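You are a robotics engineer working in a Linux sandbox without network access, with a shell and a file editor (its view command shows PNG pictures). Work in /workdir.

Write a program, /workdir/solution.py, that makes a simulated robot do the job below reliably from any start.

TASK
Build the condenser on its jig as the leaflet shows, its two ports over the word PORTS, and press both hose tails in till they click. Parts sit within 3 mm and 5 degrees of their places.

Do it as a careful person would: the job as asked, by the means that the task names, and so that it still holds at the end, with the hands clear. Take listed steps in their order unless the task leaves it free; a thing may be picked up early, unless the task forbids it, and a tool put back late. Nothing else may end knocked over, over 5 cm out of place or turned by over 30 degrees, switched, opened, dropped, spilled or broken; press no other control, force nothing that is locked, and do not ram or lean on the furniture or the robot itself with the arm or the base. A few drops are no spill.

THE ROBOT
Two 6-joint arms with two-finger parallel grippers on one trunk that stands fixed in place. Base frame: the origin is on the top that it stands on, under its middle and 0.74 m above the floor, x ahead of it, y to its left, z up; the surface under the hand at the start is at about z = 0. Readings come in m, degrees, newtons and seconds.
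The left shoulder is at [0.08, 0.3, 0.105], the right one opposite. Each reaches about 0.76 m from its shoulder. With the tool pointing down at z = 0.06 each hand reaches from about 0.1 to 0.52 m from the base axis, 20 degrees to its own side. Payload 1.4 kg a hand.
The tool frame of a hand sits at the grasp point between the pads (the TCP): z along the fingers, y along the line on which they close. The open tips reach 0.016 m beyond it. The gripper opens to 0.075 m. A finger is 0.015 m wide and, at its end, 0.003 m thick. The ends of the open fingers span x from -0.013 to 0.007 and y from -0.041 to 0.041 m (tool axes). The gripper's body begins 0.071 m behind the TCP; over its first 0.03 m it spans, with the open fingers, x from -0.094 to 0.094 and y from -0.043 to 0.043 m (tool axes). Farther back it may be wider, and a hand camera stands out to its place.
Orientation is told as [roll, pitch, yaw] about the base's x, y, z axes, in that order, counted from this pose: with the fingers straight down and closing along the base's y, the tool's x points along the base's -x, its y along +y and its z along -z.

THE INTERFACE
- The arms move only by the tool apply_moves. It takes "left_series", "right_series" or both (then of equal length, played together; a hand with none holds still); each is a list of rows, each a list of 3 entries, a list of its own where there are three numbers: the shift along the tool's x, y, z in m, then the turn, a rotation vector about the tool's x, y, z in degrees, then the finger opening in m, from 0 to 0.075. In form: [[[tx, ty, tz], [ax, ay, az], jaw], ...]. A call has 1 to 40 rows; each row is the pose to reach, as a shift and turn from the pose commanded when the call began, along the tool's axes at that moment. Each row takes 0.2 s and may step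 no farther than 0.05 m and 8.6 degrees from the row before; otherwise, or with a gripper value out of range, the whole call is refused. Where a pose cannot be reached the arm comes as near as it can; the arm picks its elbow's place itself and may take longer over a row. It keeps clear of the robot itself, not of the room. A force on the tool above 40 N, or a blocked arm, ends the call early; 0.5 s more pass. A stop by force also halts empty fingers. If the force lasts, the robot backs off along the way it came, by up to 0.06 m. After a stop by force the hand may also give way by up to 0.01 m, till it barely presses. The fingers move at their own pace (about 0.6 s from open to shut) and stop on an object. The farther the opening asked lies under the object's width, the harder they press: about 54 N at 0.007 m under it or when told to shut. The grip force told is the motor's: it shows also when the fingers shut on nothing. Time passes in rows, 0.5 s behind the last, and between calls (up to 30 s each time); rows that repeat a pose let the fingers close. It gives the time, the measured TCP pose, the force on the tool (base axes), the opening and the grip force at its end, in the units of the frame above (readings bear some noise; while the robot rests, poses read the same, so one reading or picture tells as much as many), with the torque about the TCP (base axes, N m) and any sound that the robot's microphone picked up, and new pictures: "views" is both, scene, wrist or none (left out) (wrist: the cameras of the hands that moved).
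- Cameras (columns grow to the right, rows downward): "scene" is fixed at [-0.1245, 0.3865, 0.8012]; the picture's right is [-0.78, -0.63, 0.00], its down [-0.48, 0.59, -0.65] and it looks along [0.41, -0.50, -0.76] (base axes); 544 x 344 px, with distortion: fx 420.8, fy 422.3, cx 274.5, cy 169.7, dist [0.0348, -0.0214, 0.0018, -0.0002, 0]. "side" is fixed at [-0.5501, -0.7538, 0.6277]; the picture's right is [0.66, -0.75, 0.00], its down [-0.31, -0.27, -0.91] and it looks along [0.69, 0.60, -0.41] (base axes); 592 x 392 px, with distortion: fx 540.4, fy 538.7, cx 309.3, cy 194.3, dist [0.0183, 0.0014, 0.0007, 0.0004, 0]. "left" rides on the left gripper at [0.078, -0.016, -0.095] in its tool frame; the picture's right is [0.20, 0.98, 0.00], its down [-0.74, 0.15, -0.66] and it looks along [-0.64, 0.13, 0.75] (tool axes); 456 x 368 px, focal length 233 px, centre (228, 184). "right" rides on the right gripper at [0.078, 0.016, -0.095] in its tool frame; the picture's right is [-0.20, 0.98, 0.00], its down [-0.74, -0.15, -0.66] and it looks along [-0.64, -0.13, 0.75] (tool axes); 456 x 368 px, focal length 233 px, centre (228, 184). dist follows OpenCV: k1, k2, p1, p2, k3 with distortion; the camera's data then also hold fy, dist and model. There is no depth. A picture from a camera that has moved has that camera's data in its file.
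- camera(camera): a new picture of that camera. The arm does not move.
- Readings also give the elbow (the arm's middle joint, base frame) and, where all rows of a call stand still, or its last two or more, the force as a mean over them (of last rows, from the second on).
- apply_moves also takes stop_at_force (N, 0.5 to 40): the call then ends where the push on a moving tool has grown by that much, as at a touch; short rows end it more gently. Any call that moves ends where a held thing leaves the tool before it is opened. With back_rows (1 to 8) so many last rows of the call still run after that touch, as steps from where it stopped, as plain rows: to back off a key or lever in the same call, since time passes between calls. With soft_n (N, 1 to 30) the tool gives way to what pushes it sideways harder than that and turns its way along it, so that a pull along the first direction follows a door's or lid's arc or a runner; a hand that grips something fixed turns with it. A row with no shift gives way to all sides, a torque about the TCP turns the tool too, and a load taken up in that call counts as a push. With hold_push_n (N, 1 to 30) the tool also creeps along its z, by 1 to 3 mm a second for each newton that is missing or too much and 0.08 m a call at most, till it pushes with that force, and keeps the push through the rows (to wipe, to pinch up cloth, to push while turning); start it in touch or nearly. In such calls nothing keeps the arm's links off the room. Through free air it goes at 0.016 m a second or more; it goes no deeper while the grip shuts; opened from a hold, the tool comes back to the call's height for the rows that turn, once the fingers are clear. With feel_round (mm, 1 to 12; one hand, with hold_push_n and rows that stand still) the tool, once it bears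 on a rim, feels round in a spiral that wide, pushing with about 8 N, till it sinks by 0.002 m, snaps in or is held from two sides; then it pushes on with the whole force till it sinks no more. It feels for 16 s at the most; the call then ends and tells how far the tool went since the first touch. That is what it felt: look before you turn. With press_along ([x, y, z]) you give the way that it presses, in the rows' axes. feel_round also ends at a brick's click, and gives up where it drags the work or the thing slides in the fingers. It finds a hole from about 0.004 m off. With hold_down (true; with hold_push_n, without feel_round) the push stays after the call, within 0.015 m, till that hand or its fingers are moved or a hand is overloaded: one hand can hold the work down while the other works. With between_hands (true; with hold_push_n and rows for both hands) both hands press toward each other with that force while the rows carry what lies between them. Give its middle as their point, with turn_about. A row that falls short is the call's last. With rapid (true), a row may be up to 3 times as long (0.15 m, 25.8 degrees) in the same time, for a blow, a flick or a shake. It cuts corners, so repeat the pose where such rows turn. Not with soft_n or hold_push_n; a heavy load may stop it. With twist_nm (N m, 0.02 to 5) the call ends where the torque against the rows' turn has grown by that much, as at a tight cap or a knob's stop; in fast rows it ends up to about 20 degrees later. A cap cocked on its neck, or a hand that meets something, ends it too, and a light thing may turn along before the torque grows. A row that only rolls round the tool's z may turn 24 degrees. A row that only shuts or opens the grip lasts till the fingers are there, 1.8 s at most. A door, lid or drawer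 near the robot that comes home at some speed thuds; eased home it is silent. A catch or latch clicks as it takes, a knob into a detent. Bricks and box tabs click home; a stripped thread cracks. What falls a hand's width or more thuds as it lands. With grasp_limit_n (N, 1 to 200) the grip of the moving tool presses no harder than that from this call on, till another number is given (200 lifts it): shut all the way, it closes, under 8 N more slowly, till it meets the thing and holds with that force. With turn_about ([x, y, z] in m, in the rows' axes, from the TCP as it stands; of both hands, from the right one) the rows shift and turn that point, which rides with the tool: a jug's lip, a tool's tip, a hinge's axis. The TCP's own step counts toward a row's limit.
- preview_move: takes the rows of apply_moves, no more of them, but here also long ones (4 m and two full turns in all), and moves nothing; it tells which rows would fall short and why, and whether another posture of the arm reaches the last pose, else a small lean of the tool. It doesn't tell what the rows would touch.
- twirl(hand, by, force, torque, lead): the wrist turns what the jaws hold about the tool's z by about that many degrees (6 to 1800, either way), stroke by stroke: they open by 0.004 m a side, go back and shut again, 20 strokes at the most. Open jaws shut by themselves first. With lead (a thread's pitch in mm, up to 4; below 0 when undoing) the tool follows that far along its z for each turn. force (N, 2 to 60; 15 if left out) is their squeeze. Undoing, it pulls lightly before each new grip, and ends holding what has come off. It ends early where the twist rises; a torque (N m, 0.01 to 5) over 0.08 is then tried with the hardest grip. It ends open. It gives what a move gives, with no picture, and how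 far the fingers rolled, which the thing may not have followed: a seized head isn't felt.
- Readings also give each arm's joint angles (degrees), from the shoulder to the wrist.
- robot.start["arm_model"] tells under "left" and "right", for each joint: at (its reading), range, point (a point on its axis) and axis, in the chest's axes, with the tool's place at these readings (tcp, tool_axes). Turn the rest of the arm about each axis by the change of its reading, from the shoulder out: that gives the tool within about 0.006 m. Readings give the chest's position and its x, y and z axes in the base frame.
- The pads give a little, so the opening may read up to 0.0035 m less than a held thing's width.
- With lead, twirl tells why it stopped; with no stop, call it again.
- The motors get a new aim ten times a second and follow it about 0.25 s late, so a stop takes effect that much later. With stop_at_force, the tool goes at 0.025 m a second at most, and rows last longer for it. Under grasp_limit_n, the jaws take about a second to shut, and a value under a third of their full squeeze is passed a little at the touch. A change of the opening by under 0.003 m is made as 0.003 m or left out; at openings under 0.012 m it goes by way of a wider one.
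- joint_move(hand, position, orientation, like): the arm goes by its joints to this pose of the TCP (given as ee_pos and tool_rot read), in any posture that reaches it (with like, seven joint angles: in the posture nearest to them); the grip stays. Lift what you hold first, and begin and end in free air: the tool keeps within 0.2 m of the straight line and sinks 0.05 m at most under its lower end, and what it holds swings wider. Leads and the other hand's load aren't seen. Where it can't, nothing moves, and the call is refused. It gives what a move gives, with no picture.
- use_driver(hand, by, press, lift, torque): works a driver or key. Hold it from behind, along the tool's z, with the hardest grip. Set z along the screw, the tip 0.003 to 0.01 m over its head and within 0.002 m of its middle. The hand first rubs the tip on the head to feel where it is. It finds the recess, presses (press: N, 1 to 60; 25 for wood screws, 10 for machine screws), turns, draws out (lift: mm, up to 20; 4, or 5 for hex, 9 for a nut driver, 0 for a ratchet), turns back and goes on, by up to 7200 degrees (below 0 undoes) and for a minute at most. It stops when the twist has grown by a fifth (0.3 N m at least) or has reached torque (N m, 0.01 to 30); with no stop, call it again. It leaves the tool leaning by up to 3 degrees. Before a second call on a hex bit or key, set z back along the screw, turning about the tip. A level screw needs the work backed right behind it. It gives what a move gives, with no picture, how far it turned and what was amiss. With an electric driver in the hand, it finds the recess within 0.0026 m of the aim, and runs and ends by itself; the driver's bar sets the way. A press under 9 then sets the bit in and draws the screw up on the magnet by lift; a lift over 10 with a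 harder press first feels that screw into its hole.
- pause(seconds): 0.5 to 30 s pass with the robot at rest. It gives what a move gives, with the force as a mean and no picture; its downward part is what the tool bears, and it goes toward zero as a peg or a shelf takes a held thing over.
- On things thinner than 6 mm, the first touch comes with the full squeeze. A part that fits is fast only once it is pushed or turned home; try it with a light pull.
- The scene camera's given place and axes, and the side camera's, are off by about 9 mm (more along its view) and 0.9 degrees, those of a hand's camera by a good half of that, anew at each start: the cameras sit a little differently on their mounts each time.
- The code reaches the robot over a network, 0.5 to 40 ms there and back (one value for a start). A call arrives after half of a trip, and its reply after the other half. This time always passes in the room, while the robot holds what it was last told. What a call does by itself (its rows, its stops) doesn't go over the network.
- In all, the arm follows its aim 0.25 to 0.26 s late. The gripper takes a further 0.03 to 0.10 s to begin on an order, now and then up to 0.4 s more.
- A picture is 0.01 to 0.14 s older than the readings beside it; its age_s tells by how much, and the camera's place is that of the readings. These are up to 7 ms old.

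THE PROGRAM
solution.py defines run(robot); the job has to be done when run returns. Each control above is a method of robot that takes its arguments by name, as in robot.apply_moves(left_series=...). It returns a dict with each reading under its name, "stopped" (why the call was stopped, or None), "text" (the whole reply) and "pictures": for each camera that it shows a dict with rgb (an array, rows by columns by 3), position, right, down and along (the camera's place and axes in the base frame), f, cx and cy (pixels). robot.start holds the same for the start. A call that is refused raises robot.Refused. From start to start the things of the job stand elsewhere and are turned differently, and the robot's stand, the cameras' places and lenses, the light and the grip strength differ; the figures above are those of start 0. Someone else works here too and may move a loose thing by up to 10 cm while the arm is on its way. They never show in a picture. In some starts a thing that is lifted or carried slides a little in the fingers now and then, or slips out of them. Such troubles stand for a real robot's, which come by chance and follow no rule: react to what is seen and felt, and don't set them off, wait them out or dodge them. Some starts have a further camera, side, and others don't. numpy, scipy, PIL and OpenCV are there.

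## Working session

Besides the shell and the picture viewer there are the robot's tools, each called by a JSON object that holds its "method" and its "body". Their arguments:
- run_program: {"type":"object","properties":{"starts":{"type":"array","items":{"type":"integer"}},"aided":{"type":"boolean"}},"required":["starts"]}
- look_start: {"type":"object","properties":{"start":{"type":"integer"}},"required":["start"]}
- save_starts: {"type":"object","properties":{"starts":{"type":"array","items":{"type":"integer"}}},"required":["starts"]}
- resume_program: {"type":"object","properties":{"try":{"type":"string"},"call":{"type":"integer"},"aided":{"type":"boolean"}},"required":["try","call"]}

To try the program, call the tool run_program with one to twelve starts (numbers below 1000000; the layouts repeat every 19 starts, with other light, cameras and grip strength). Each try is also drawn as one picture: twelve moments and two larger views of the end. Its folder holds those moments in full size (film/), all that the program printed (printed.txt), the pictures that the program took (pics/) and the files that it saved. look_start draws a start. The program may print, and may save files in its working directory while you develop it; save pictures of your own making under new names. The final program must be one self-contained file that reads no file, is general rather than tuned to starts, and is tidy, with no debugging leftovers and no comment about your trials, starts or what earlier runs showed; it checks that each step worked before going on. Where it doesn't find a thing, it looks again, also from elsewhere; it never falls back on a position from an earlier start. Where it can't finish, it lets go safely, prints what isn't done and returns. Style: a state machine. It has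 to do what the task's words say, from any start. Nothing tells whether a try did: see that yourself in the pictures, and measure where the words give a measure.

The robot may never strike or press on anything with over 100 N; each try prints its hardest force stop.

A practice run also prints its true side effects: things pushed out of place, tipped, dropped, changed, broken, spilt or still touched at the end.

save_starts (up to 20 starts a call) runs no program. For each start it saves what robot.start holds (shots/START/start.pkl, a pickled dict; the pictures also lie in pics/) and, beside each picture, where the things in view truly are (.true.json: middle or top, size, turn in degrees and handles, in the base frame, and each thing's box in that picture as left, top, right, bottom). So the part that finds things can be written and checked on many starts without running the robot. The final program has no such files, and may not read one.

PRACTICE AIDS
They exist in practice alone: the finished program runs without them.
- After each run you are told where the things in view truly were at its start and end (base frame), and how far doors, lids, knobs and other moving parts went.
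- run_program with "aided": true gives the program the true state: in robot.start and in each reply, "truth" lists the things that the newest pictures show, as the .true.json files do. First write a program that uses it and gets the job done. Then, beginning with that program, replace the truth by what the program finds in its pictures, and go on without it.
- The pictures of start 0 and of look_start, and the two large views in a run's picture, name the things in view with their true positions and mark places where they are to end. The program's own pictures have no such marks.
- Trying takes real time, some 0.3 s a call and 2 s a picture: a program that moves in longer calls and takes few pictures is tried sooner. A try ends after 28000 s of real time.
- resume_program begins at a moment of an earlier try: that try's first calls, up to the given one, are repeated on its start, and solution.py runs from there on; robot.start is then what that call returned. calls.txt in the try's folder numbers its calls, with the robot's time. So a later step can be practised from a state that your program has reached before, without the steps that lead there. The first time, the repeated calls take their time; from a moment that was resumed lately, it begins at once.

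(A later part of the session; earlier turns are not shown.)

{"method": "run_program", "body": {"starts": [79,80,81,82,83,84,85,86,87,88,89,90]}}

```text
start 79: the program ran to its end; ended at 1556 s after 746 calls; force stops 0; side effects: none; picture: runs/037_start79/film.png
truly, at the start (base frame, m): vapour tube middle [0.426, 0.138, 0.076], turned -73.0 degrees; vapour tube middle [0.441, 0.092, 0.076], turned -73.0 degrees; vapour tube middle [0.455, 0.046, 0.076], turned -73.0 degrees; vapour tube middle [0.469, 0.001, 0.076], turned -73.0 degrees; drilled collar middle [0.181, -0.091, 0.016], turned -143.0 degrees; drilled collar middle [0.327, 0.176, 0.016], turned 79.0 degrees; water jacket middle [0.412, -0.306, 0.053], turned -28.0 degrees; copper cone middle [0.579, -0.504, 0.033], turned 34.0 degrees; brass hose tail middle [0.227, -0.202, 0.01], turned 31.0 degrees; brass hose tail middle [0.317, -0.411, 0.01], turned 12.0 degrees; peg board middle [0.448, 0.069, 0.021], turned -73.0 degrees; leaflet middle [0.649, -0.173, 0.133], turned -85.0 degrees
truly, at the end (base frame, m): vapour tube middle [0.33, -0.14, 0.082], turned -34.0 degrees; vapour tube middle [0.351, -0.14, 0.082], turned -34.0 degrees; vapour tube middle [0.35, -0.16, 0.082], turned 161.0 degrees; vapour tube middle [0.33, -0.16, 0.082], turned -124.0 degrees; drilled collar middle [0.34, -0.15, 0.028], turned -1.0 degrees; drilled collar middle [0.341, -0.15, 0.137], turned 179.0 degrees; water jacket middle [0.331, -0.15, 0.082], turned -90.0 degrees; copper cone middle [0.341, -0.15, 0.171], turned 86.0 degrees; brass hose tail middle [0.282, -0.15, 0.107], turned -90.0 degrees; brass hose tail middle [0.282, -0.15, 0.057], turned 90.0 degrees; leaflet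 middle [0.649, -0.173, 0.133], turned -85.0 degrees; peg board middle [0.447, 0.069, 0.021], turned -72.0 degrees
The condenser is built.

start 80: the program ran to its end; ended at 1283 s after 621 calls; force stops 0; side effects: none; picture: runs/037_start80/film.png
truly, at the start (base frame, m): vapour tube middle [0.399, 0.256, 0.076], turned -78.0 degrees; vapour tube middle [0.409, 0.209, 0.076], turned -78.0 degrees; vapour tube middle [0.418, 0.162, 0.076], turned -78.0 degrees; vapour tube middle [0.428, 0.115, 0.076], turned -78.0 degrees; drilled collar middle [0.142, -0.192, 0.016], turned 42.0 degrees; drilled collar middle [0.456, -0.001, 0.016], turned 42.0 degrees; water jacket middle [0.411, -0.234, 0.053], turned -66.0 degrees; copper cone middle [0.32, -0.449, 0.033], turned 140.0 degrees; brass hose tail middle [0.262, -0.242, 0.01], turned -8.0 degrees; brass hose tail middle [0.179, -0.347, 0.01], turned -1.0 degrees; peg board middle [0.414, 0.186, 0.021], turned -78.0 degrees; leaflet middle [0.647, -0.196, 0.133], turned -88.0 degrees
truly, at the end (base frame, m): vapour tube middle [0.33, -0.11, 0.082], turned -78.0 degrees; vapour tube middle [0.33, -0.09, 0.082], turned -34.0 degrees; vapour tube middle [0.351, -0.09, 0.082], turned -79.0 degrees; vapour tube middle [0.35, -0.11, 0.082], turned -159.0 degrees; drilled collar middle [0.341, -0.1, 0.137], turned 178.0 degrees; drilled collar middle [0.34, -0.1, 0.028], turned -90.0 degrees; water jacket middle [0.331, -0.1, 0.082], turned -90.0 degrees; copper cone middle [0.341, -0.101, 0.171], turned -169.0 degrees; brass hose tail middle [0.282, -0.1, 0.057], turned 90.0 degrees; brass hose tail middle [0.282, -0.1, 0.107], turned -90.0 degrees; peg board middle [0.412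, 0.184, 0.021], turned -78.0 degrees; leaflet middle [0.647, -0.196, 0.133], turned -88.0 degrees
The condenser is built.

start 81: the program ran to its end; ended at 1528 s after 724 calls; force stops 0; side effects: none; picture: runs/037_start81/film.png
truly, at the start (base frame, m): vapour tube middle [0.413, 0.195, 0.076], turned -68.0 degrees; vapour tube middle [0.43, 0.151, 0.076], turned -68.0 degrees; vapour tube middle [0.448, 0.106, 0.076], turned -68.0 degrees; vapour tube middle [0.466, 0.061, 0.076], turned -68.0 degrees; drilled collar middle [0.165, 0.037, 0.016], turned 76.0 degrees; drilled collar middle [0.274, 0.157, 0.016], turned 137.0 degrees; water jacket middle [0.381, -0.29, 0.053], turned -50.0 degrees; copper cone middle [0.181, -0.066, 0.033], turned 44.0 degrees; brass hose tail middle [0.255, -0.21, 0.01], turned 24.0 degrees; brass hose tail middle [0.264, -0.277, 0.01], turned 10.0 degrees; peg board middle [0.439, 0.128, 0.021], turned -68.0 degrees; leaflet middle [0.637, -0.105, 0.133], turned -85.0 degrees
truly, at the end (base frame, m): vapour tube middle [0.33, -0.11, 0.082], turned -70.0 degrees; vapour tube middle [0.33, -0.09, 0.082], turned -11.0 degrees; vapour tube middle [0.351, -0.09, 0.082], turned -79.0 degrees; vapour tube middle [0.35, -0.11, 0.082], turned -108.0 degrees; drilled collar middle [0.34, -0.1, 0.028], turned 180.0 degrees; drilled collar middle [0.341, -0.1, 0.137], turned 90.0 degrees; water jacket middle [0.331, -0.1, 0.082], turned -90.0 degrees; copper cone middle [0.341, -0.1, 0.171], turned -8.0 degrees; brass hose tail middle [0.282, -0.1, 0.057], turned 90.0 degrees; brass hose tail middle [0.282, -0.1, 0.107], turned 90.0 degrees; peg board middle [0.438, 0.127, 0.021], turned -68.0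 degrees; leaflet middle [0.637, -0.105, 0.133], turned -85.0 degrees
The condenser is built.

start 82: the program ran to its end; ended at 1226 s after 634 calls; force stops 0; side effects: none; picture: runs/037_start82/film.png
truly, at the start (base frame, m): vapour tube middle [0.494, 0.166, 0.076], turned -119.0 degrees; vapour tube middle [0.471, 0.124, 0.076], turned -119.0 degrees; vapour tube middle [0.448, 0.083, 0.076], turned -119.0 degrees; vapour tube middle [0.424, 0.041, 0.076], turned -119.0 degrees; drilled collar middle [0.309, -0.01, 0.016], turned 31.0 degrees; drilled collar middle [0.216, 0.187, 0.016], turned 76.0 degrees; water jacket middle [0.348, -0.32, 0.053], turned -39.0 degrees; copper cone middle [0.231, -0.232, 0.033], turned 99.0 degrees; brass hose tail middle [0.231, -0.31, 0.01], turned 40.0 degrees; brass hose tail middle [0.254, -0.404, 0.01], turned -10.0 degrees; peg board middle [0.459, 0.103, 0.021], turned -119.0 degrees; leaflet middle [0.652, -0.165, 0.133], turned -89.0 degrees
truly, at the end (base frame, m): vapour tube middle [0.33, -0.14, 0.082], turned -146.0 degrees; vapour tube middle [0.351, -0.14, 0.082], turned -101.0 degrees; vapour tube middle [0.35, -0.16, 0.082], turned 176.0 degrees; vapour tube middle [0.33, -0.16, 0.082], turned -145.0 degrees; drilled collar middle [0.341, -0.15, 0.137], turned 0.0 degrees; drilled collar middle [0.34, -0.15, 0.028], turned -90.0 degrees; water jacket middle [0.331, -0.15, 0.082], turned -89.0 degrees; copper cone middle [0.341, -0.15, 0.171], turned 139.0 degrees; brass hose tail middle [0.282, -0.151, 0.057], turned -89.0 degrees; brass hose tail middle [0.282, -0.151, 0.107], turned 91.0 degrees; peg board middle [0.458, 0.103, 0.021], turned -119.0 degrees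; leaflet middle [0.652, -0.165, 0.133], turned -89.0 degrees
The condenser is built.

start 83: the program ran to its end; ended at 1110 s after 578 calls; force stops 0; side effects: none; picture: runs/037_start83/film.png
truly, at the start (base frame, m): vapour tube middle [0.462, 0.196, 0.076], turned -89.0 degrees; vapour tube middle [0.462, 0.148, 0.076], turned -89.0 degrees; vapour tube middle [0.463, 0.1, 0.076], turned -89.0 degrees; vapour tube middle [0.464, 0.052, 0.076], turned -89.0 degrees; drilled collar middle [0.455, 0.289, 0.016], turned -161.0 degrees; drilled collar middle [0.245, 0.15, 0.016], turned 115.0 degrees; water jacket middle [0.432, -0.305, 0.053], turned -45.0 degrees; copper cone middle [0.167, -0.072, 0.033], turned 63.0 degrees; brass hose tail middle [0.191, -0.194, 0.01], turned 5.0 degrees; brass hose tail middle [0.151, -0.245, 0.01], turned -4.0 degrees; peg board middle [0.463, 0.124, 0.021], turned -89.0 degrees; leaflet middle [0.633, -0.237, 0.133], turned -91.0 degrees
truly, at the end (base frame, m): vapour tube middle [0.33, -0.11, 0.082], turned -82.0 degrees; vapour tube middle [0.35, -0.11, 0.082], turned -152.0 degrees; drilled collar middle [0.341, -0.1, 0.137], turned -90.0 degrees; drilled collar middle [0.34, -0.1, 0.028], turned 90.0 degrees; water jacket middle [0.331, -0.1, 0.082], turned -90.0 degrees; copper cone middle [0.34, -0.1, 0.171], turned 43.0 degrees; brass hose tail middle [0.282, -0.1, 0.057], turned 90.0 degrees; brass hose tail middle [0.282, -0.1, 0.107], turned -90.0 degrees; leaflet middle [0.633, -0.237, 0.133], turned -91.0 degrees; peg board middle [0.462, 0.123, 0.021], turned -89.0 degrees
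The condenser is built.

start 84: the program ran to its end; ended at 1193 s after 612 calls; force stops 0; side effects: none; picture: runs/037_start84/film.png
truly, at the start (base frame, m): vapour tube middle [0.321, 0.214, 0.076], turned -54.0 degrees; vapour tube middle [0.349, 0.175, 0.076], turned -54.0 degrees; vapour tube middle [0.378, 0.136, 0.076], turned -54.0 degrees; vapour tube middle [0.406, 0.098, 0.076], turned -54.0 degrees; drilled collar middle [0.206, -0.091, 0.016], turned -35.0 degrees; drilled collar middle [0.458, 0.003, 0.016], turned 167.0 degrees; water jacket middle [0.366, -0.284, 0.053], turned -44.0 degrees; copper cone middle [0.468, -0.143, 0.033], turned -61.0 degrees; brass hose tail middle [0.243, -0.228, 0.01], turned 21.0 degrees; brass hose tail middle [0.21, -0.351, 0.01], turned 26.0 degrees; peg board middle [0.364, 0.156, 0.021], turned -54.0 degrees; leaflet middle [0.647, -0.149, 0.133], turned -88.0 degrees
truly, at the end (base frame, m): vapour tube middle [0.33, -0.11, 0.082], turned -57.0 degrees; vapour tube middle [0.33, -0.09, 0.082], turned -21.0 degrees; vapour tube middle [0.351, -0.09, 0.082], turned -34.0 degrees; vapour tube middle [0.35, -0.11, 0.082], turned -142.0 degrees; drilled collar middle [0.34, -0.1, 0.028], turned 0.0 degrees; drilled collar middle [0.341, -0.1, 0.137], turned 88.0 degrees; water jacket middle [0.331, -0.1, 0.082], turned -90.0 degrees; copper cone middle [0.34, -0.1, 0.171], turned -62.0 degrees; brass hose tail middle [0.282, -0.1, 0.107], turned -90.0 degrees; brass hose tail middle [0.282, -0.1, 0.057], turned -90.0 degrees; peg board middle [0.362, 0.154, 0.021], turned -53.0 degrees; leaflet middle [0.647, -0.149, 0.133], turned -88.0 degrees
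The condenser is built.

start 85: the program ran to its end; ended at 1055 s after 544 calls; force stops 0; side effects: none; picture: runs/037_start85/film.png
truly, at the start (base frame, m): vapour tube middle [0.45, 0.204, 0.076], turned -94.0 degrees; vapour tube middle [0.447, 0.156, 0.076], turned -94.0 degrees; vapour tube middle [0.444, 0.108, 0.076], turned -94.0 degrees; vapour tube middle [0.441, 0.06, 0.076], turned -94.0 degrees; drilled collar middle [0.089, 0.102, 0.016], turned -50.0 degrees; drilled collar middle [0.216, 0.089, 0.016], turned -36.0 degrees; water jacket middle [0.352, -0.283, 0.053], turned -42.0 degrees; copper cone middle [0.432, -0.401, 0.033], turned 174.0 degrees; brass hose tail middle [0.262, -0.248, 0.01], turned 17.0 degrees; brass hose tail middle [0.264, -0.375, 0.01], turned -1.0 degrees; peg board middle [0.445, 0.132, 0.021], turned -94.0 degrees; leaflet middle [0.618, 0.023, 0.133], turned -97.0 degrees
truly, at the end (base frame, m): vapour tube middle [0.33, -0.09, 0.082], turned -56.0 degrees; vapour tube middle [0.35, -0.09, 0.082], turned -92.0 degrees; vapour tube middle [0.351, -0.11, 0.082], turned -170.0 degrees; vapour tube middle [0.33, -0.11, 0.082], turned -122.0 degrees; drilled collar middle [0.341, -0.1, 0.137], turned -90.0 degrees; drilled collar middle [0.34, -0.1, 0.028], turned -90.0 degrees; water jacket middle [0.331, -0.1, 0.082], turned -90.0 degrees; copper cone middle [0.341, -0.1, 0.171], turned -127.0 degrees; brass hose tail middle [0.282, -0.1, 0.107], turned 90.0 degrees; brass hose tail middle [0.282, -0.1, 0.057], turned 90.0 degrees; peg board middle [0.445, 0.131, 0.021], turned -94.0 degrees; leaflet middle [0.618, 0.023, 0.133], turned -97.0 degrees
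The condenser is built.

start 86: the program ran to its end; ended at 1171 s after 602 calls; force stops 0; side effects: none; picture: runs/037_start86/film.png
truly, at the start (base frame, m): vapour tube middle [0.222, 0.206, 0.076], turned -62.0 degrees; vapour tube middle [0.244, 0.163, 0.076], turned -62.0 degrees; vapour tube middle [0.266, 0.121, 0.076], turned -62.0 degrees; vapour tube middle [0.288, 0.078, 0.076], turned -62.0 degrees; drilled collar middle [0.325, 0.332, 0.016], turned -6.0 degrees; drilled collar middle [0.13, -0.086, 0.016], turned 73.0 degrees; water jacket middle [0.425, -0.242, 0.053], turned -96.0 degrees; copper cone middle [0.397, -0.12, 0.033], turned 96.0 degrees; brass hose tail middle [0.189, -0.175, 0.01], turned -21.0 degrees; brass hose tail middle [0.269, -0.349, 0.01], turned 18.0 degrees; peg board middle [0.255, 0.142, 0.021], turned -62.0 degrees; leaflet middle [0.58, 0.054, 0.133], turned -81.0 degrees
truly, at the end (base frame, m): vapour tube middle [0.28, -0.04, 0.082], turned -33.0 degrees; vapour tube middle [0.301, -0.04, 0.082], turned -79.0 degrees; vapour tube middle [0.301, -0.06, 0.082], turned -147.0 degrees; vapour tube middle [0.28, -0.06, 0.082], turned -56.0 degrees; drilled collar middle [0.29, -0.05, 0.028], turned -90.0 degrees; drilled collar middle [0.29, -0.05, 0.137], turned -91.0 degrees; water jacket middle [0.281, -0.051, 0.082], turned -90.0 degrees; copper cone middle [0.29, -0.05, 0.171], turned 115.0 degrees; brass hose tail middle [0.232, -0.051, 0.057], turned -90.0 degrees; brass hose tail middle [0.232, -0.051, 0.107], turned 90.0 degrees; peg board middle [0.255, 0.141, 0.021], turned -62.0 degrees; leaflet middle [0.58, 0.054, 0.133], turned -81.0 degrees
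The condenser is built.

start 87: the program ran to its end; ended at 1177 s after 601 calls; force stops 0; side effects: none; picture: runs/037_start87/film.png
truly, at the start (base frame, m): vapour tube middle [0.343, 0.321, 0.076], turned -112.0 degrees; vapour tube middle [0.325, 0.276, 0.076], turned -112.0 degrees; vapour tube middle [0.307, 0.231, 0.076], turned -105.0 degrees; vapour tube middle [0.29, 0.187, 0.076], turned -112.0 degrees; drilled collar middle [0.454, 0.057, 0.016], turned 36.0 degrees; drilled collar middle [0.183, 0.237, 0.016], turned 117.0 degrees; water jacket middle [0.359, -0.196, 0.053], turned -46.0 degrees; copper cone middle [0.293, -0.32, 0.033], turned 32.0 degrees; brass hose tail middle [0.245, -0.148, 0.01], turned 36.0 degrees; brass hose tail middle [0.191, -0.218, 0.01], turned 13.0 degrees; peg board middle [0.316, 0.254, 0.021], turned -112.0 degrees; leaflet middle [0.644, -0.03, 0.133], turned -92.0 degrees
truly, at the end (base frame, m): vapour tube middle [0.33, 0.01, 0.081], turned -145.0 degrees; vapour tube middle [0.35, -0.01, 0.082], turned -178.0 degrees; drilled collar middle [0.34, 0.0, 0.028], turned -89.0 degrees; drilled collar middle [0.34, 0.0, 0.137], turned -92.0 degrees; water jacket middle [0.33, -0.001, 0.082], turned -89.0 degrees; copper cone middle [0.341, 0.0, 0.171], turned 52.0 degrees; brass hose tail middle [0.282, -0.001, 0.057], turned 91.0 degrees; brass hose tail middle [0.282, -0.001, 0.107], turned 91.0 degrees; peg board middle [0.316, 0.254, 0.021], turned -111.0 degrees; leaflet middle [0.644, -0.03, 0.133], turned -92.0 degrees
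The condenser is built.

start 88: the program ran to its end; ended at 1082 s after 556 calls; force stops 0; side effects: none; picture: runs/037_start88/film.png
truly, at the start (base frame, m): vapour tube middle [0.384, 0.172, 0.076], turned -65.0 degrees; vapour tube middle [0.404, 0.129, 0.076], turned -65.0 degrees; vapour tube middle [0.424, 0.085, 0.076], turned -65.0 degrees; vapour tube middle [0.444, 0.042, 0.076], turned -65.0 degrees; drilled collar middle [0.167, 0.048, 0.016], turned 22.0 degrees; drilled collar middle [0.24, 0.298, 0.016], turned 0.0 degrees; water jacket middle [0.42, -0.235, 0.053], turned -72.0 degrees; copper cone middle [0.298, -0.347, 0.033], turned -98.0 degrees; brass hose tail middle [0.087, -0.076, 0.01], turned 21.0 degrees; brass hose tail middle [0.28, -0.164, 0.01], turned -6.0 degrees; peg board middle [0.414, 0.107, 0.021], turned -65.0 degrees; leaflet middle [0.599, -0.05, 0.133], turned -90.0 degrees
truly, at the end (base frame, m): vapour tube middle [0.28, -0.06, 0.082], turned -56.0 degrees; vapour tube middle [0.28, -0.04, 0.082], turned -12.0 degrees; vapour tube middle [0.301, -0.04, 0.082], turned -57.0 degrees; vapour tube middle [0.301, -0.06, 0.082], turned -146.0 degrees; drilled collar middle [0.291, -0.05, 0.137], turned 180.0 degrees; drilled collar middle [0.291, -0.05, 0.028], turned -90.0 degrees; water jacket middle [0.281, -0.05, 0.082], turned -90.0 degrees; copper cone middle [0.291, -0.05, 0.171], turned -19.0 degrees; brass hose tail middle [0.232, -0.05, 0.107], turned -90.0 degrees; brass hose tail middle [0.232, -0.05, 0.057], turned -90.0 degrees; peg board middle [0.414, 0.107, 0.021], turned -66.0 degrees; leaflet middle [0.599, -0.05, 0.133], turned -90.0 degrees
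The condenser is built.

start 89: the program ran to its end; ended at 1118 s after 575 calls; force stops 0; side effects: none; picture: runs/037_start89/film.png
truly, at the start (base frame, m): vapour tube middle [0.379, 0.248, 0.076], turned -122.0 degrees; vapour tube middle [0.354, 0.207, 0.076], turned -122.0 degrees; vapour tube middle [0.328, 0.167, 0.076], turned -122.0 degrees; vapour tube middle [0.302, 0.126, 0.076], turned -122.0 degrees; drilled collar middle [0.465, 0.348, 0.016], turned -62.0 degrees; drilled collar middle [0.155, 0.235, 0.016], turned -166.0 degrees; water jacket middle [0.363, -0.202, 0.053], turned -68.0 degrees; copper cone middle [0.484, -0.271, 0.033], turned 45.0 degrees; brass hose tail middle [0.136, -0.21, 0.01], turned 22.0 degrees; brass hose tail middle [0.329, -0.322, 0.01], turned 27.0 degrees; peg board middle [0.341, 0.187, 0.021], turned -122.0 degrees; leaflet middle [0.542, 0.056, 0.133], turned -93.0 degrees
truly, at the end (base frame, m): vapour tube middle [0.28, -0.04, 0.082], turned 169.0 degrees; vapour tube middle [0.301, -0.04, 0.082], turned -101.0 degrees; vapour tube middle [0.3, -0.06, 0.082], turned -178.0 degrees; vapour tube middle [0.28, -0.06, 0.082], turned -125.0 degrees; drilled collar middle [0.291, -0.05, 0.137], turned 0.0 degrees; drilled collar middle [0.291, -0.05, 0.028], turned 0.0 degrees; water jacket middle [0.281, -0.05, 0.082], turned -90.0 degrees; copper cone middle [0.291, -0.05, 0.171], turned 100.0 degrees; brass hose tail middle [0.232, -0.05, 0.107], turned -90.0 degrees; brass hose tail middle [0.232, -0.05, 0.057], turned -89.0 degrees; peg board middle [0.34, 0.187, 0.021], turned -123.0 degrees; leaflet middle [0.542, 0.056, 0.133], turned -93.0 degrees
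The condenser is built.

start 90: the program ran to its end; ended at 1175 s after 630 calls; force stops 0; side effects: none; picture: runs/037_start90/film.png
truly, at the start (base frame, m): vapour tube middle [0.397, 0.157, 0.076], turned -56.0 degrees; vapour tube middle [0.424, 0.117, 0.076], turned -56.0 degrees; vapour tube middle [0.451, 0.078, 0.076], turned -56.0 degrees; vapour tube middle [0.477, 0.038, 0.076], turned -56.0 degrees; drilled collar middle [0.121, -0.042, 0.016], turned 95.0 degrees; drilled collar middle [0.274, 0.075, 0.016], turned 14.0 degrees; water jacket middle [0.432, -0.218, 0.053], turned -43.0 degrees; copper cone middle [0.178, -0.144, 0.033], turned 6.0 degrees; brass hose tail middle [0.289, -0.223, 0.01], turned -10.0 degrees; brass hose tail middle [0.156, -0.322, 0.01], turned -41.0 degrees; peg board middle [0.437, 0.098, 0.021], turned -56.0 degrees; leaflet middle [0.645, -0.097, 0.133], turned -87.0 degrees
truly, at the end (base frame, m): vapour tube middle [0.33, -0.11, 0.082], turned -56.0 degrees; vapour tube middle [0.33, -0.09, 0.082], turned -5.0 degrees; vapour tube middle [0.35, -0.09, 0.082], turned -14.0 degrees; vapour tube middle [0.35, -0.111, 0.082], turned -101.0 degrees; drilled collar middle [0.34, -0.1, 0.028], turned 0.0 degrees; drilled collar middle [0.34, -0.1, 0.137], turned 1.0 degrees; water jacket middle [0.33, -0.101, 0.082], turned -90.0 degrees; copper cone middle [0.341, -0.1, 0.171], turned 27.0 degrees; brass hose tail middle [0.281, -0.101, 0.057], turned 90.0 degrees; brass hose tail middle [0.281, -0.101, 0.107], turned 90.0 degrees; peg board middle [0.436, 0.096, 0.021], turned -56.0 degrees; leaflet middle [0.645, -0.097, 0.133], turned -87.0 degrees
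The condenser is built.
```

View /workdir/runs/037_start83/film.png

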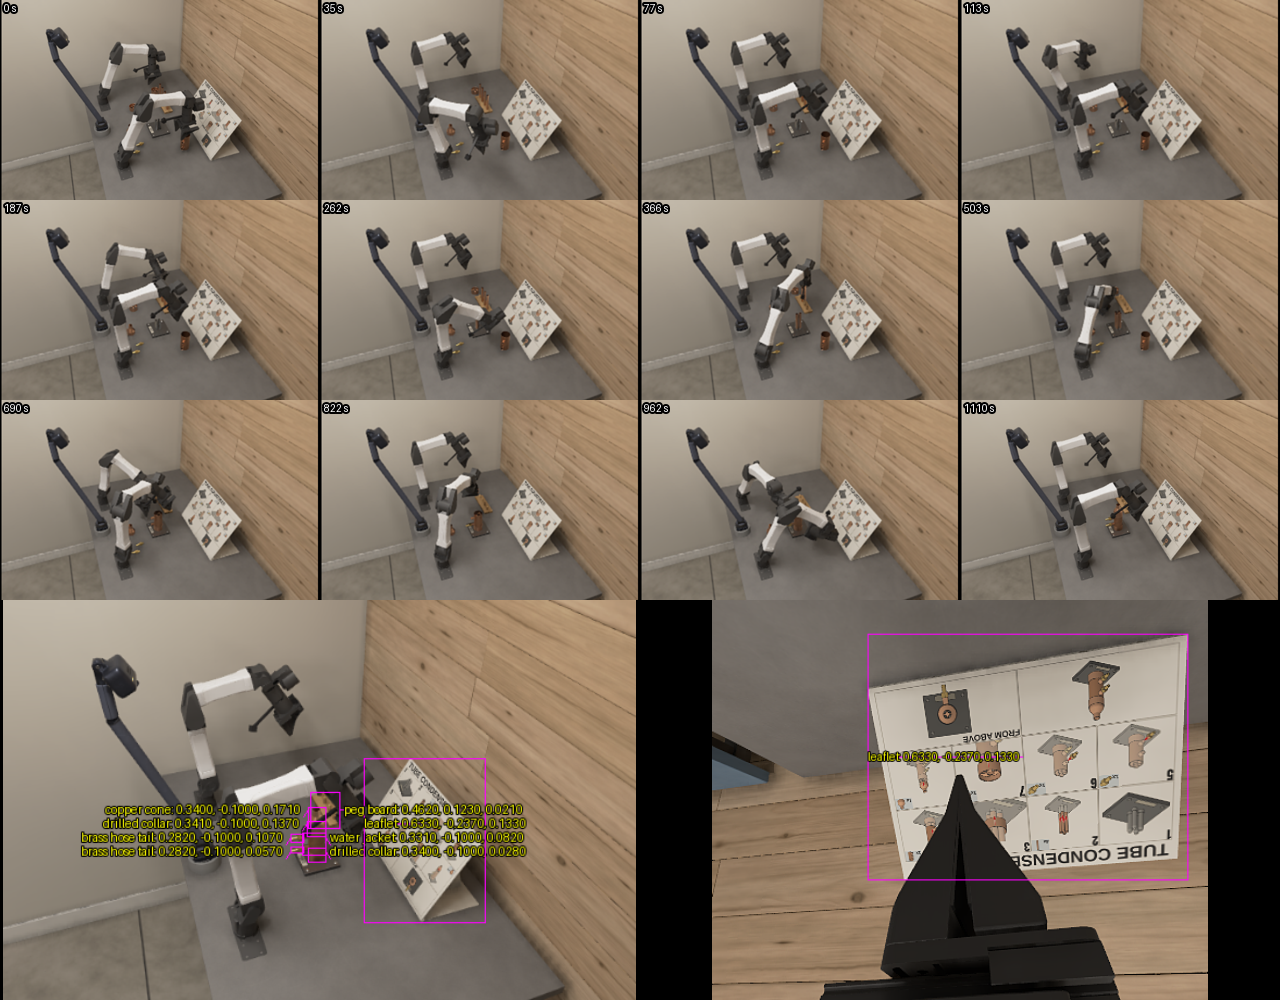

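```bash
cd /workdir; ls runs/037_start83; ls runs/037_start83/pics | tail -5; ls runs/037_start83/film; grep -c . runs/037_start*/calls.txt; grep -il "slip\|left the tool\|thud" runs/037_start*/calls.txt; tail -3 runs/037_start83/calls.txt
```

```text
calls.txt
film
film.png
pics
printed.txt
solution.py
623_left.png
627_right.json
627_right.png
632_left.json
632_left.png
00_0s.png
01_35s.png
02_77s.png
03_113s.png
04_187s.png
05_262s.png
06_366s.png
07_503s.png
08_690s.png
09_822s.png
10_962s.png
11_1110s.png
runs/037_start79/calls.txt:746
runs/037_start80/calls.txt:621
runs/037_start81/calls.txt:724
runs/037_start82/calls.txt:634
runs/037_start83/calls.txt:578
runs/037_start84/calls.txt:612
runs/037_start85/calls.txt:544
runs/037_start86/calls.txt:602
runs/037_start87/calls.txt:601
runs/037_start88/calls.txt:556
runs/037_start89/calls.txt:575
runs/037_start90/calls.txt:630
576 1101.9 s apply_moves
577 1105.0 s apply_moves
578 1109.6 s apply_moves
```

```bash
cd /workdir && python3 - <<'E'
import glob,cv2,numpy as np,os
rows=[]
for s in (83,87):
    fs=sorted(glob.glob(f'runs/037_start{s}/pics/*.png'),key=lambda f:int(os.path.basename(f).split('_')[0]))
    n=len(fs); print(s,n)
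    pick=[fs[int(n*k)] for k in (0.46,0.5,0.54,0.87,0.9,0.93)]
    ims=[]
    for f in pick:
        im=cv2.imread(f); im=cv2.resize(im,(342,276)); cv2.putText(im,f'{s} '+os.path.basename(f),(3,14),0,0.45,(0,255,255),1); ims.append(im)
    rows+= [np.hstack(ims[:3]),np.hstack(ims[3:])]
cv2.imwrite('v/a.png',np.vstack(rows))
E
```

```text
83 194
87 193
```

View /workdir/v/a.png

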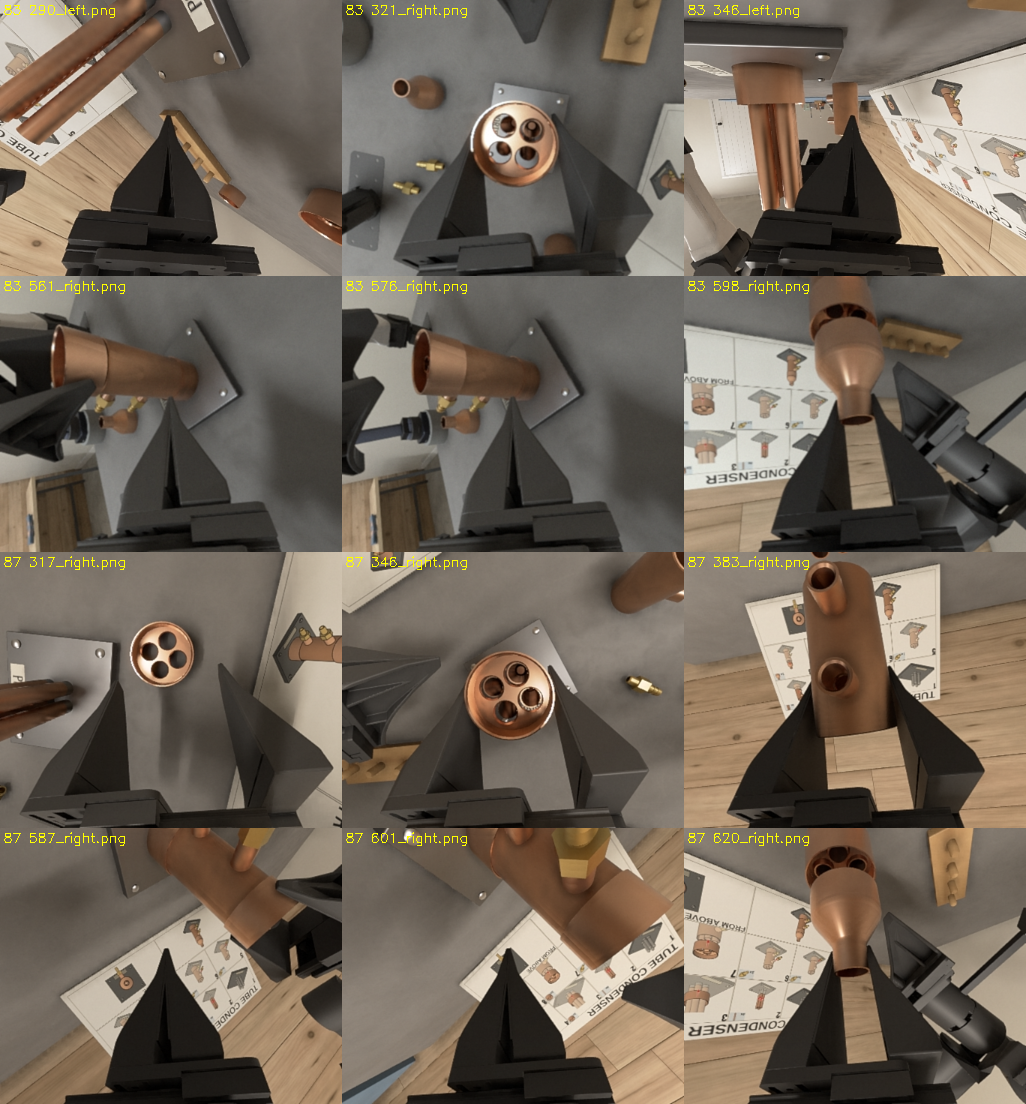

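```bash
cd /workdir; grep -n "^# ---" final.py; awk 'length>120' final.py | wc -l; sed -n '/^# -* solids/,/^# -* parts/p' final.py
```

```text
36:# ---------------------------------------------------------------- geometry
122:# ------------------------------------------------------------------ solids
309:# ------------------------------------------------------------------- parts
379:# -------------------------------------------------------------------- arms
683:# -------------------------------------------------------- room and routes
880:# ---------------------------------------------------------------- pictures
996:# ------------------------------------------------------------- calibration
1159:# --------------------------------------------------------- fitting outlines
1413:# ---------------------------------------------------------- finding things
1644:# -------------------------------------------------------- grasps and seats
1899:# ----------------------------------------------------------------- the job
0
# ------------------------------------------------------------------ solids

SPACING = 9 * MM      # of the points that stand for a solid's skin


def ball_round(points):
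    centre = (points.min(0) + points.max(0)) / 2
    return centre, np.linalg.norm(points - centre, axis=1).max() + 1 * MM


class Block:
    """A convex solid given by its corners."""

    def __init__(self, corners):
        self.corners = np.asarray(corners, float)
        self.ball = ball_round(self.corners)
        planes = ConvexHull(self.corners).equations
        self.planes = planes[np.unique(planes.round(5) + 0.0, axis=0, return_index=True)[1]]
        on = np.abs(self.corners @ self.planes[:, :3].T + self.planes[:, 3]) < 1e-6
        self.edges = [(a, b, np.flatnonzero(on[a] & on[b]))
                      for a, b in itertools.combinations(range(len(on)), 2)
                      if (on[a] & on[b]).sum() == 2]

    @classmethod
    def box(cls, xs, ys, zs):
        return cls(list(itertools.product(xs, ys, zs)))

    def gap(self, columns):
        """About how far outside it points lie; they come as columns."""
        return (self.planes[:, :3] @ columns + self.planes[:, 3:]).max(0)

    @cached_property
    def skin(self):
        """Points along the edges."""
        ends = [(self.corners[a], self.corners[b]) for a, b, _ in self.edges]
        return np.concatenate([np.linspace(a, b, int(np.linalg.norm(b - a) / SPACING) + 2)
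                               for a, b in ends])

    def filling(self):
        """Points throughout a block whose corners are ordered as those of a box."""
        points = self.corners.reshape(2, 2, 2, 3)
        for _ in range(3):
            count = int(np.linalg.norm(points[1] - points[0], axis=-1).max() / (1.5 * SPACING)) + 2
            points = np.linspace(points[0], points[1], count, axis=2)
        return points.reshape(-1, 3)

    def hit(self, eye, rays):
        """How far along each ray the solid is met."""
        slope = rays @ self.planes[:, :3].T
        reach = -(self.planes[:, :3] @ eye + self.planes[:, 3]) / np.where(slope == 0, 1e-12, slope)
        enter = np.where(slope < 0, reach, -np.inf).max(1)
        leave = np.where(slope >= 0, reach, np.inf).min(1)
        return np.where((enter <= leave) & (enter > 0), enter, np.inf)

    def outline(self, eye, spacing):
        """Points and tangents of the edges that face the eye."""
        facing = self.planes[:, :3] @ eye + self.planes[:, 3] > 0
        return [stroke(self.corners[a], self.corners[b], spacing)
                for a, b, faces in self.edges if facing[faces].any()]


class Lathe:
    """A turned solid: a profile of (radius, height) pairs round the z of a frame.

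    Its visible rims are the profile's points, unless others are named; holes
    are (x, y, radius) of bores through its flat faces."""

    def __init__(self, profile, frame=np.eye(4), rims=None, holes=()):
        self.profile = np.asarray(profile, float)
        self.frame, self.back, self.holes = frame, inverse(frame), holes
        self.rims = [(0, 0, r, z) for r, z in (profile if rims is None else rims) if r > 0]
        self.rims += [(x, y, r, z) for x, y, r in holes for z in np.unique(self.profile[:, 1])]
        hull = ConvexHull(np.r_[self.profile, self.profile * (-1, 1)])
        self.lines = hull.equations[hull.equations[:, 0] > -1e-6]
        levels, radii = np.array(sorted((z, r) for r, z in hull.points[hull.vertices] if r > 0)).T
        heights = np.linspace(levels[0], levels[-1], int(np.ptp(levels) / SPACING / 2) + 2)
        self.skin = carry(frame, np.concatenate([ring(0, 0, np.interp(z, levels, radii), z, SPACING)[0]
                                                 for z in np.union1d(heights, levels)]))
        self.ball = ball_round(self.skin)

    def gap(self, columns):
        x, y, z = self.back[:3, :3] @ columns + self.back[:3, 3:]
        return (self.lines[:, :2] @ [np.sqrt(x * x + y * y), z] + self.lines[:, 2:]).max(0)

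    def hit(self, eye, rays):
        eye, rays = carry(self.back, eye), rays @ self.frame[:3, :3]
        nearest = np.full(len(rays), np.inf)
        for (r0, z0), (r1, z1) in zip(self.profile, self.profile[1:]):
            if z0 == z1:
                reach = (z0 - eye[2]) / np.where(rays[:, 2] == 0, 1e-12, rays[:, 2])
                x, y = (eye[:2] + reach[:, None] * rays[:, :2]).T
                inside = np.abs(np.hypot(x, y) - (r0 + r1) / 2) <= abs(r1 - r0) / 2
                for hx, hy, radius in self.holes:
                    inside &= np.hypot(x - hx, y - hy) > radius
                found = [(reach, inside)]
            else:
                flare = (r1 - r0) / (z1 - z0)
                at_eye = r0 + flare * (eye[2] - z0)
                a = rays[:, 0] ** 2 + rays[:, 1] ** 2 - (flare * rays[:, 2]) ** 2 + 1e-14
                b = rays[:, :2] @ eye[:2] - at_eye * flare * rays[:, 2]
                square = b * b - a * (eye[:2] @ eye[:2] - at_eye ** 2)
                root = np.sqrt(np.maximum(square, 0))
                found = [(reach, (square > 0) & (np.abs(eye[2] + reach * rays[:, 2] - (z0 + z1) / 2)
                                                 <= abs(z1 - z0) / 2))
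                         for reach in ((-b - root) / a, (-b + root) / a)]
            for reach, inside in found:
                nearest = np.where(inside & (reach > 0), np.minimum(reach, nearest), nearest)
        return nearest

    def outline(self, eye, spacing):
        """Points and tangents of the rims and of the flanks' silhouettes."""
        eye = carry(self.back, eye)
        lines = [ring(*rim, spacing) for rim in self.rims]
        for (r0, z0), (r1, z1) in zip(self.profile, self.profile[1:]):
            if z1 > z0:
                cosine = (r0 + (r1 - r0) / (z1 - z0) * (eye[2] - z0)) / max(np.hypot(*eye[:2]), 1e-9)
                for angle in heading(eye) + np.array([-1, 1]) * np.arccos(cosine) if abs(cosine) < 1 else ():
                    out = np.array([np.cos(angle), np.sin(angle), 0])
                    lines.append(stroke(r0 * out + z0 * EZ, r1 * out + z1 * EZ, spacing))
        return [(carry(self.frame, points), tangents @ self.frame[:3, :3].T) for points, tangents in lines]


def stroke(start, end, spacing):
    count = max(int(np.linalg.norm(end - start) / spacing), 1)
    along = (np.arange(count)[:, None] + 0.5) / count
    return start + along * (end - start), np.tile(unit(end - start), (count, 1))


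def ring(x, y, radius, z, spacing):
    angle = np.linspace(0, 2 * np.pi, max(int(2 * np.pi * radius / spacing), 8), endpoint=False)
    cos, sin = np.cos(angle), np.sin(angle)
    return (np.c_[x + radius * cos, y + radius * sin, np.full(len(angle), z)],
            np.c_[-sin, cos, 0 * angle])


def pipe(outer, inner, low, high, frame=np.eye(4)):
    return Lathe([(inner, low), (outer, low), (outer, high), (inner, high), (inner, low)], frame,
                 rims=[(inner, low), (outer, low), (outer, high), (inner, high)])


class Body:
    """Solids that move together, with their pose in the base frame.

    A body that has a host is fast to that other body and moves with it."""

    def __init__(self, kind, solids, frame=np.eye(4)):
        self.kind, self.solids, self.host, self.local = kind, solids, None, frame

    @property
    def frame(self):
        return self.host.frame @ self.local if self.host else self.local

    @frame.setter
    def frame(self, frame):
        self.local = inverse(self.host.frame) @ frame if self.host else frame

    def at(self, frame):
        return Body(self.kind, self.solids, frame)

    @property
    def place(self):
        return self.frame[:3, 3]

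    def gap(self, points):
        columns = self.frame[:3, :3].T @ (points - self.place).reshape(-1, 3).T
        return np.min([solid.gap(columns) for solid in self.solids], axis=0).reshape(points.shape[:-1])

    def skin(self):
        return carry(self.frame, np.concatenate([solid.skin for solid in self.solids]))

    def hit(self, eye, rays):
        eye, rays = carry(inverse(self.frame), eye), rays @ self.frame[:3, :3]
        nearest = np.full(len(rays), np.inf)
        for solid in self.solids:
            centre, radius = solid.ball
            near = np.flatnonzero((rays @ (centre - eye)) ** 2 > np.sum((centre - eye) ** 2) - radius ** 2)
            if len(near):
                nearest[near] = np.minimum(nearest[near], solid.hit(eye, rays[near]))
        return nearest

    def outline(self, eye, spacing):
        eye = carry(inverse(self.frame), eye)
        lines = [line for solid in self.solids for line in solid.outline(eye, spacing)]
        points, tangents = map(np.concatenate, zip(np.zeros((2, 0, 3)), *lines))
        return carry(self.frame, points), tangents @ self.frame[:3, :3].T


# ------------------------------------------------------------------- parts
```

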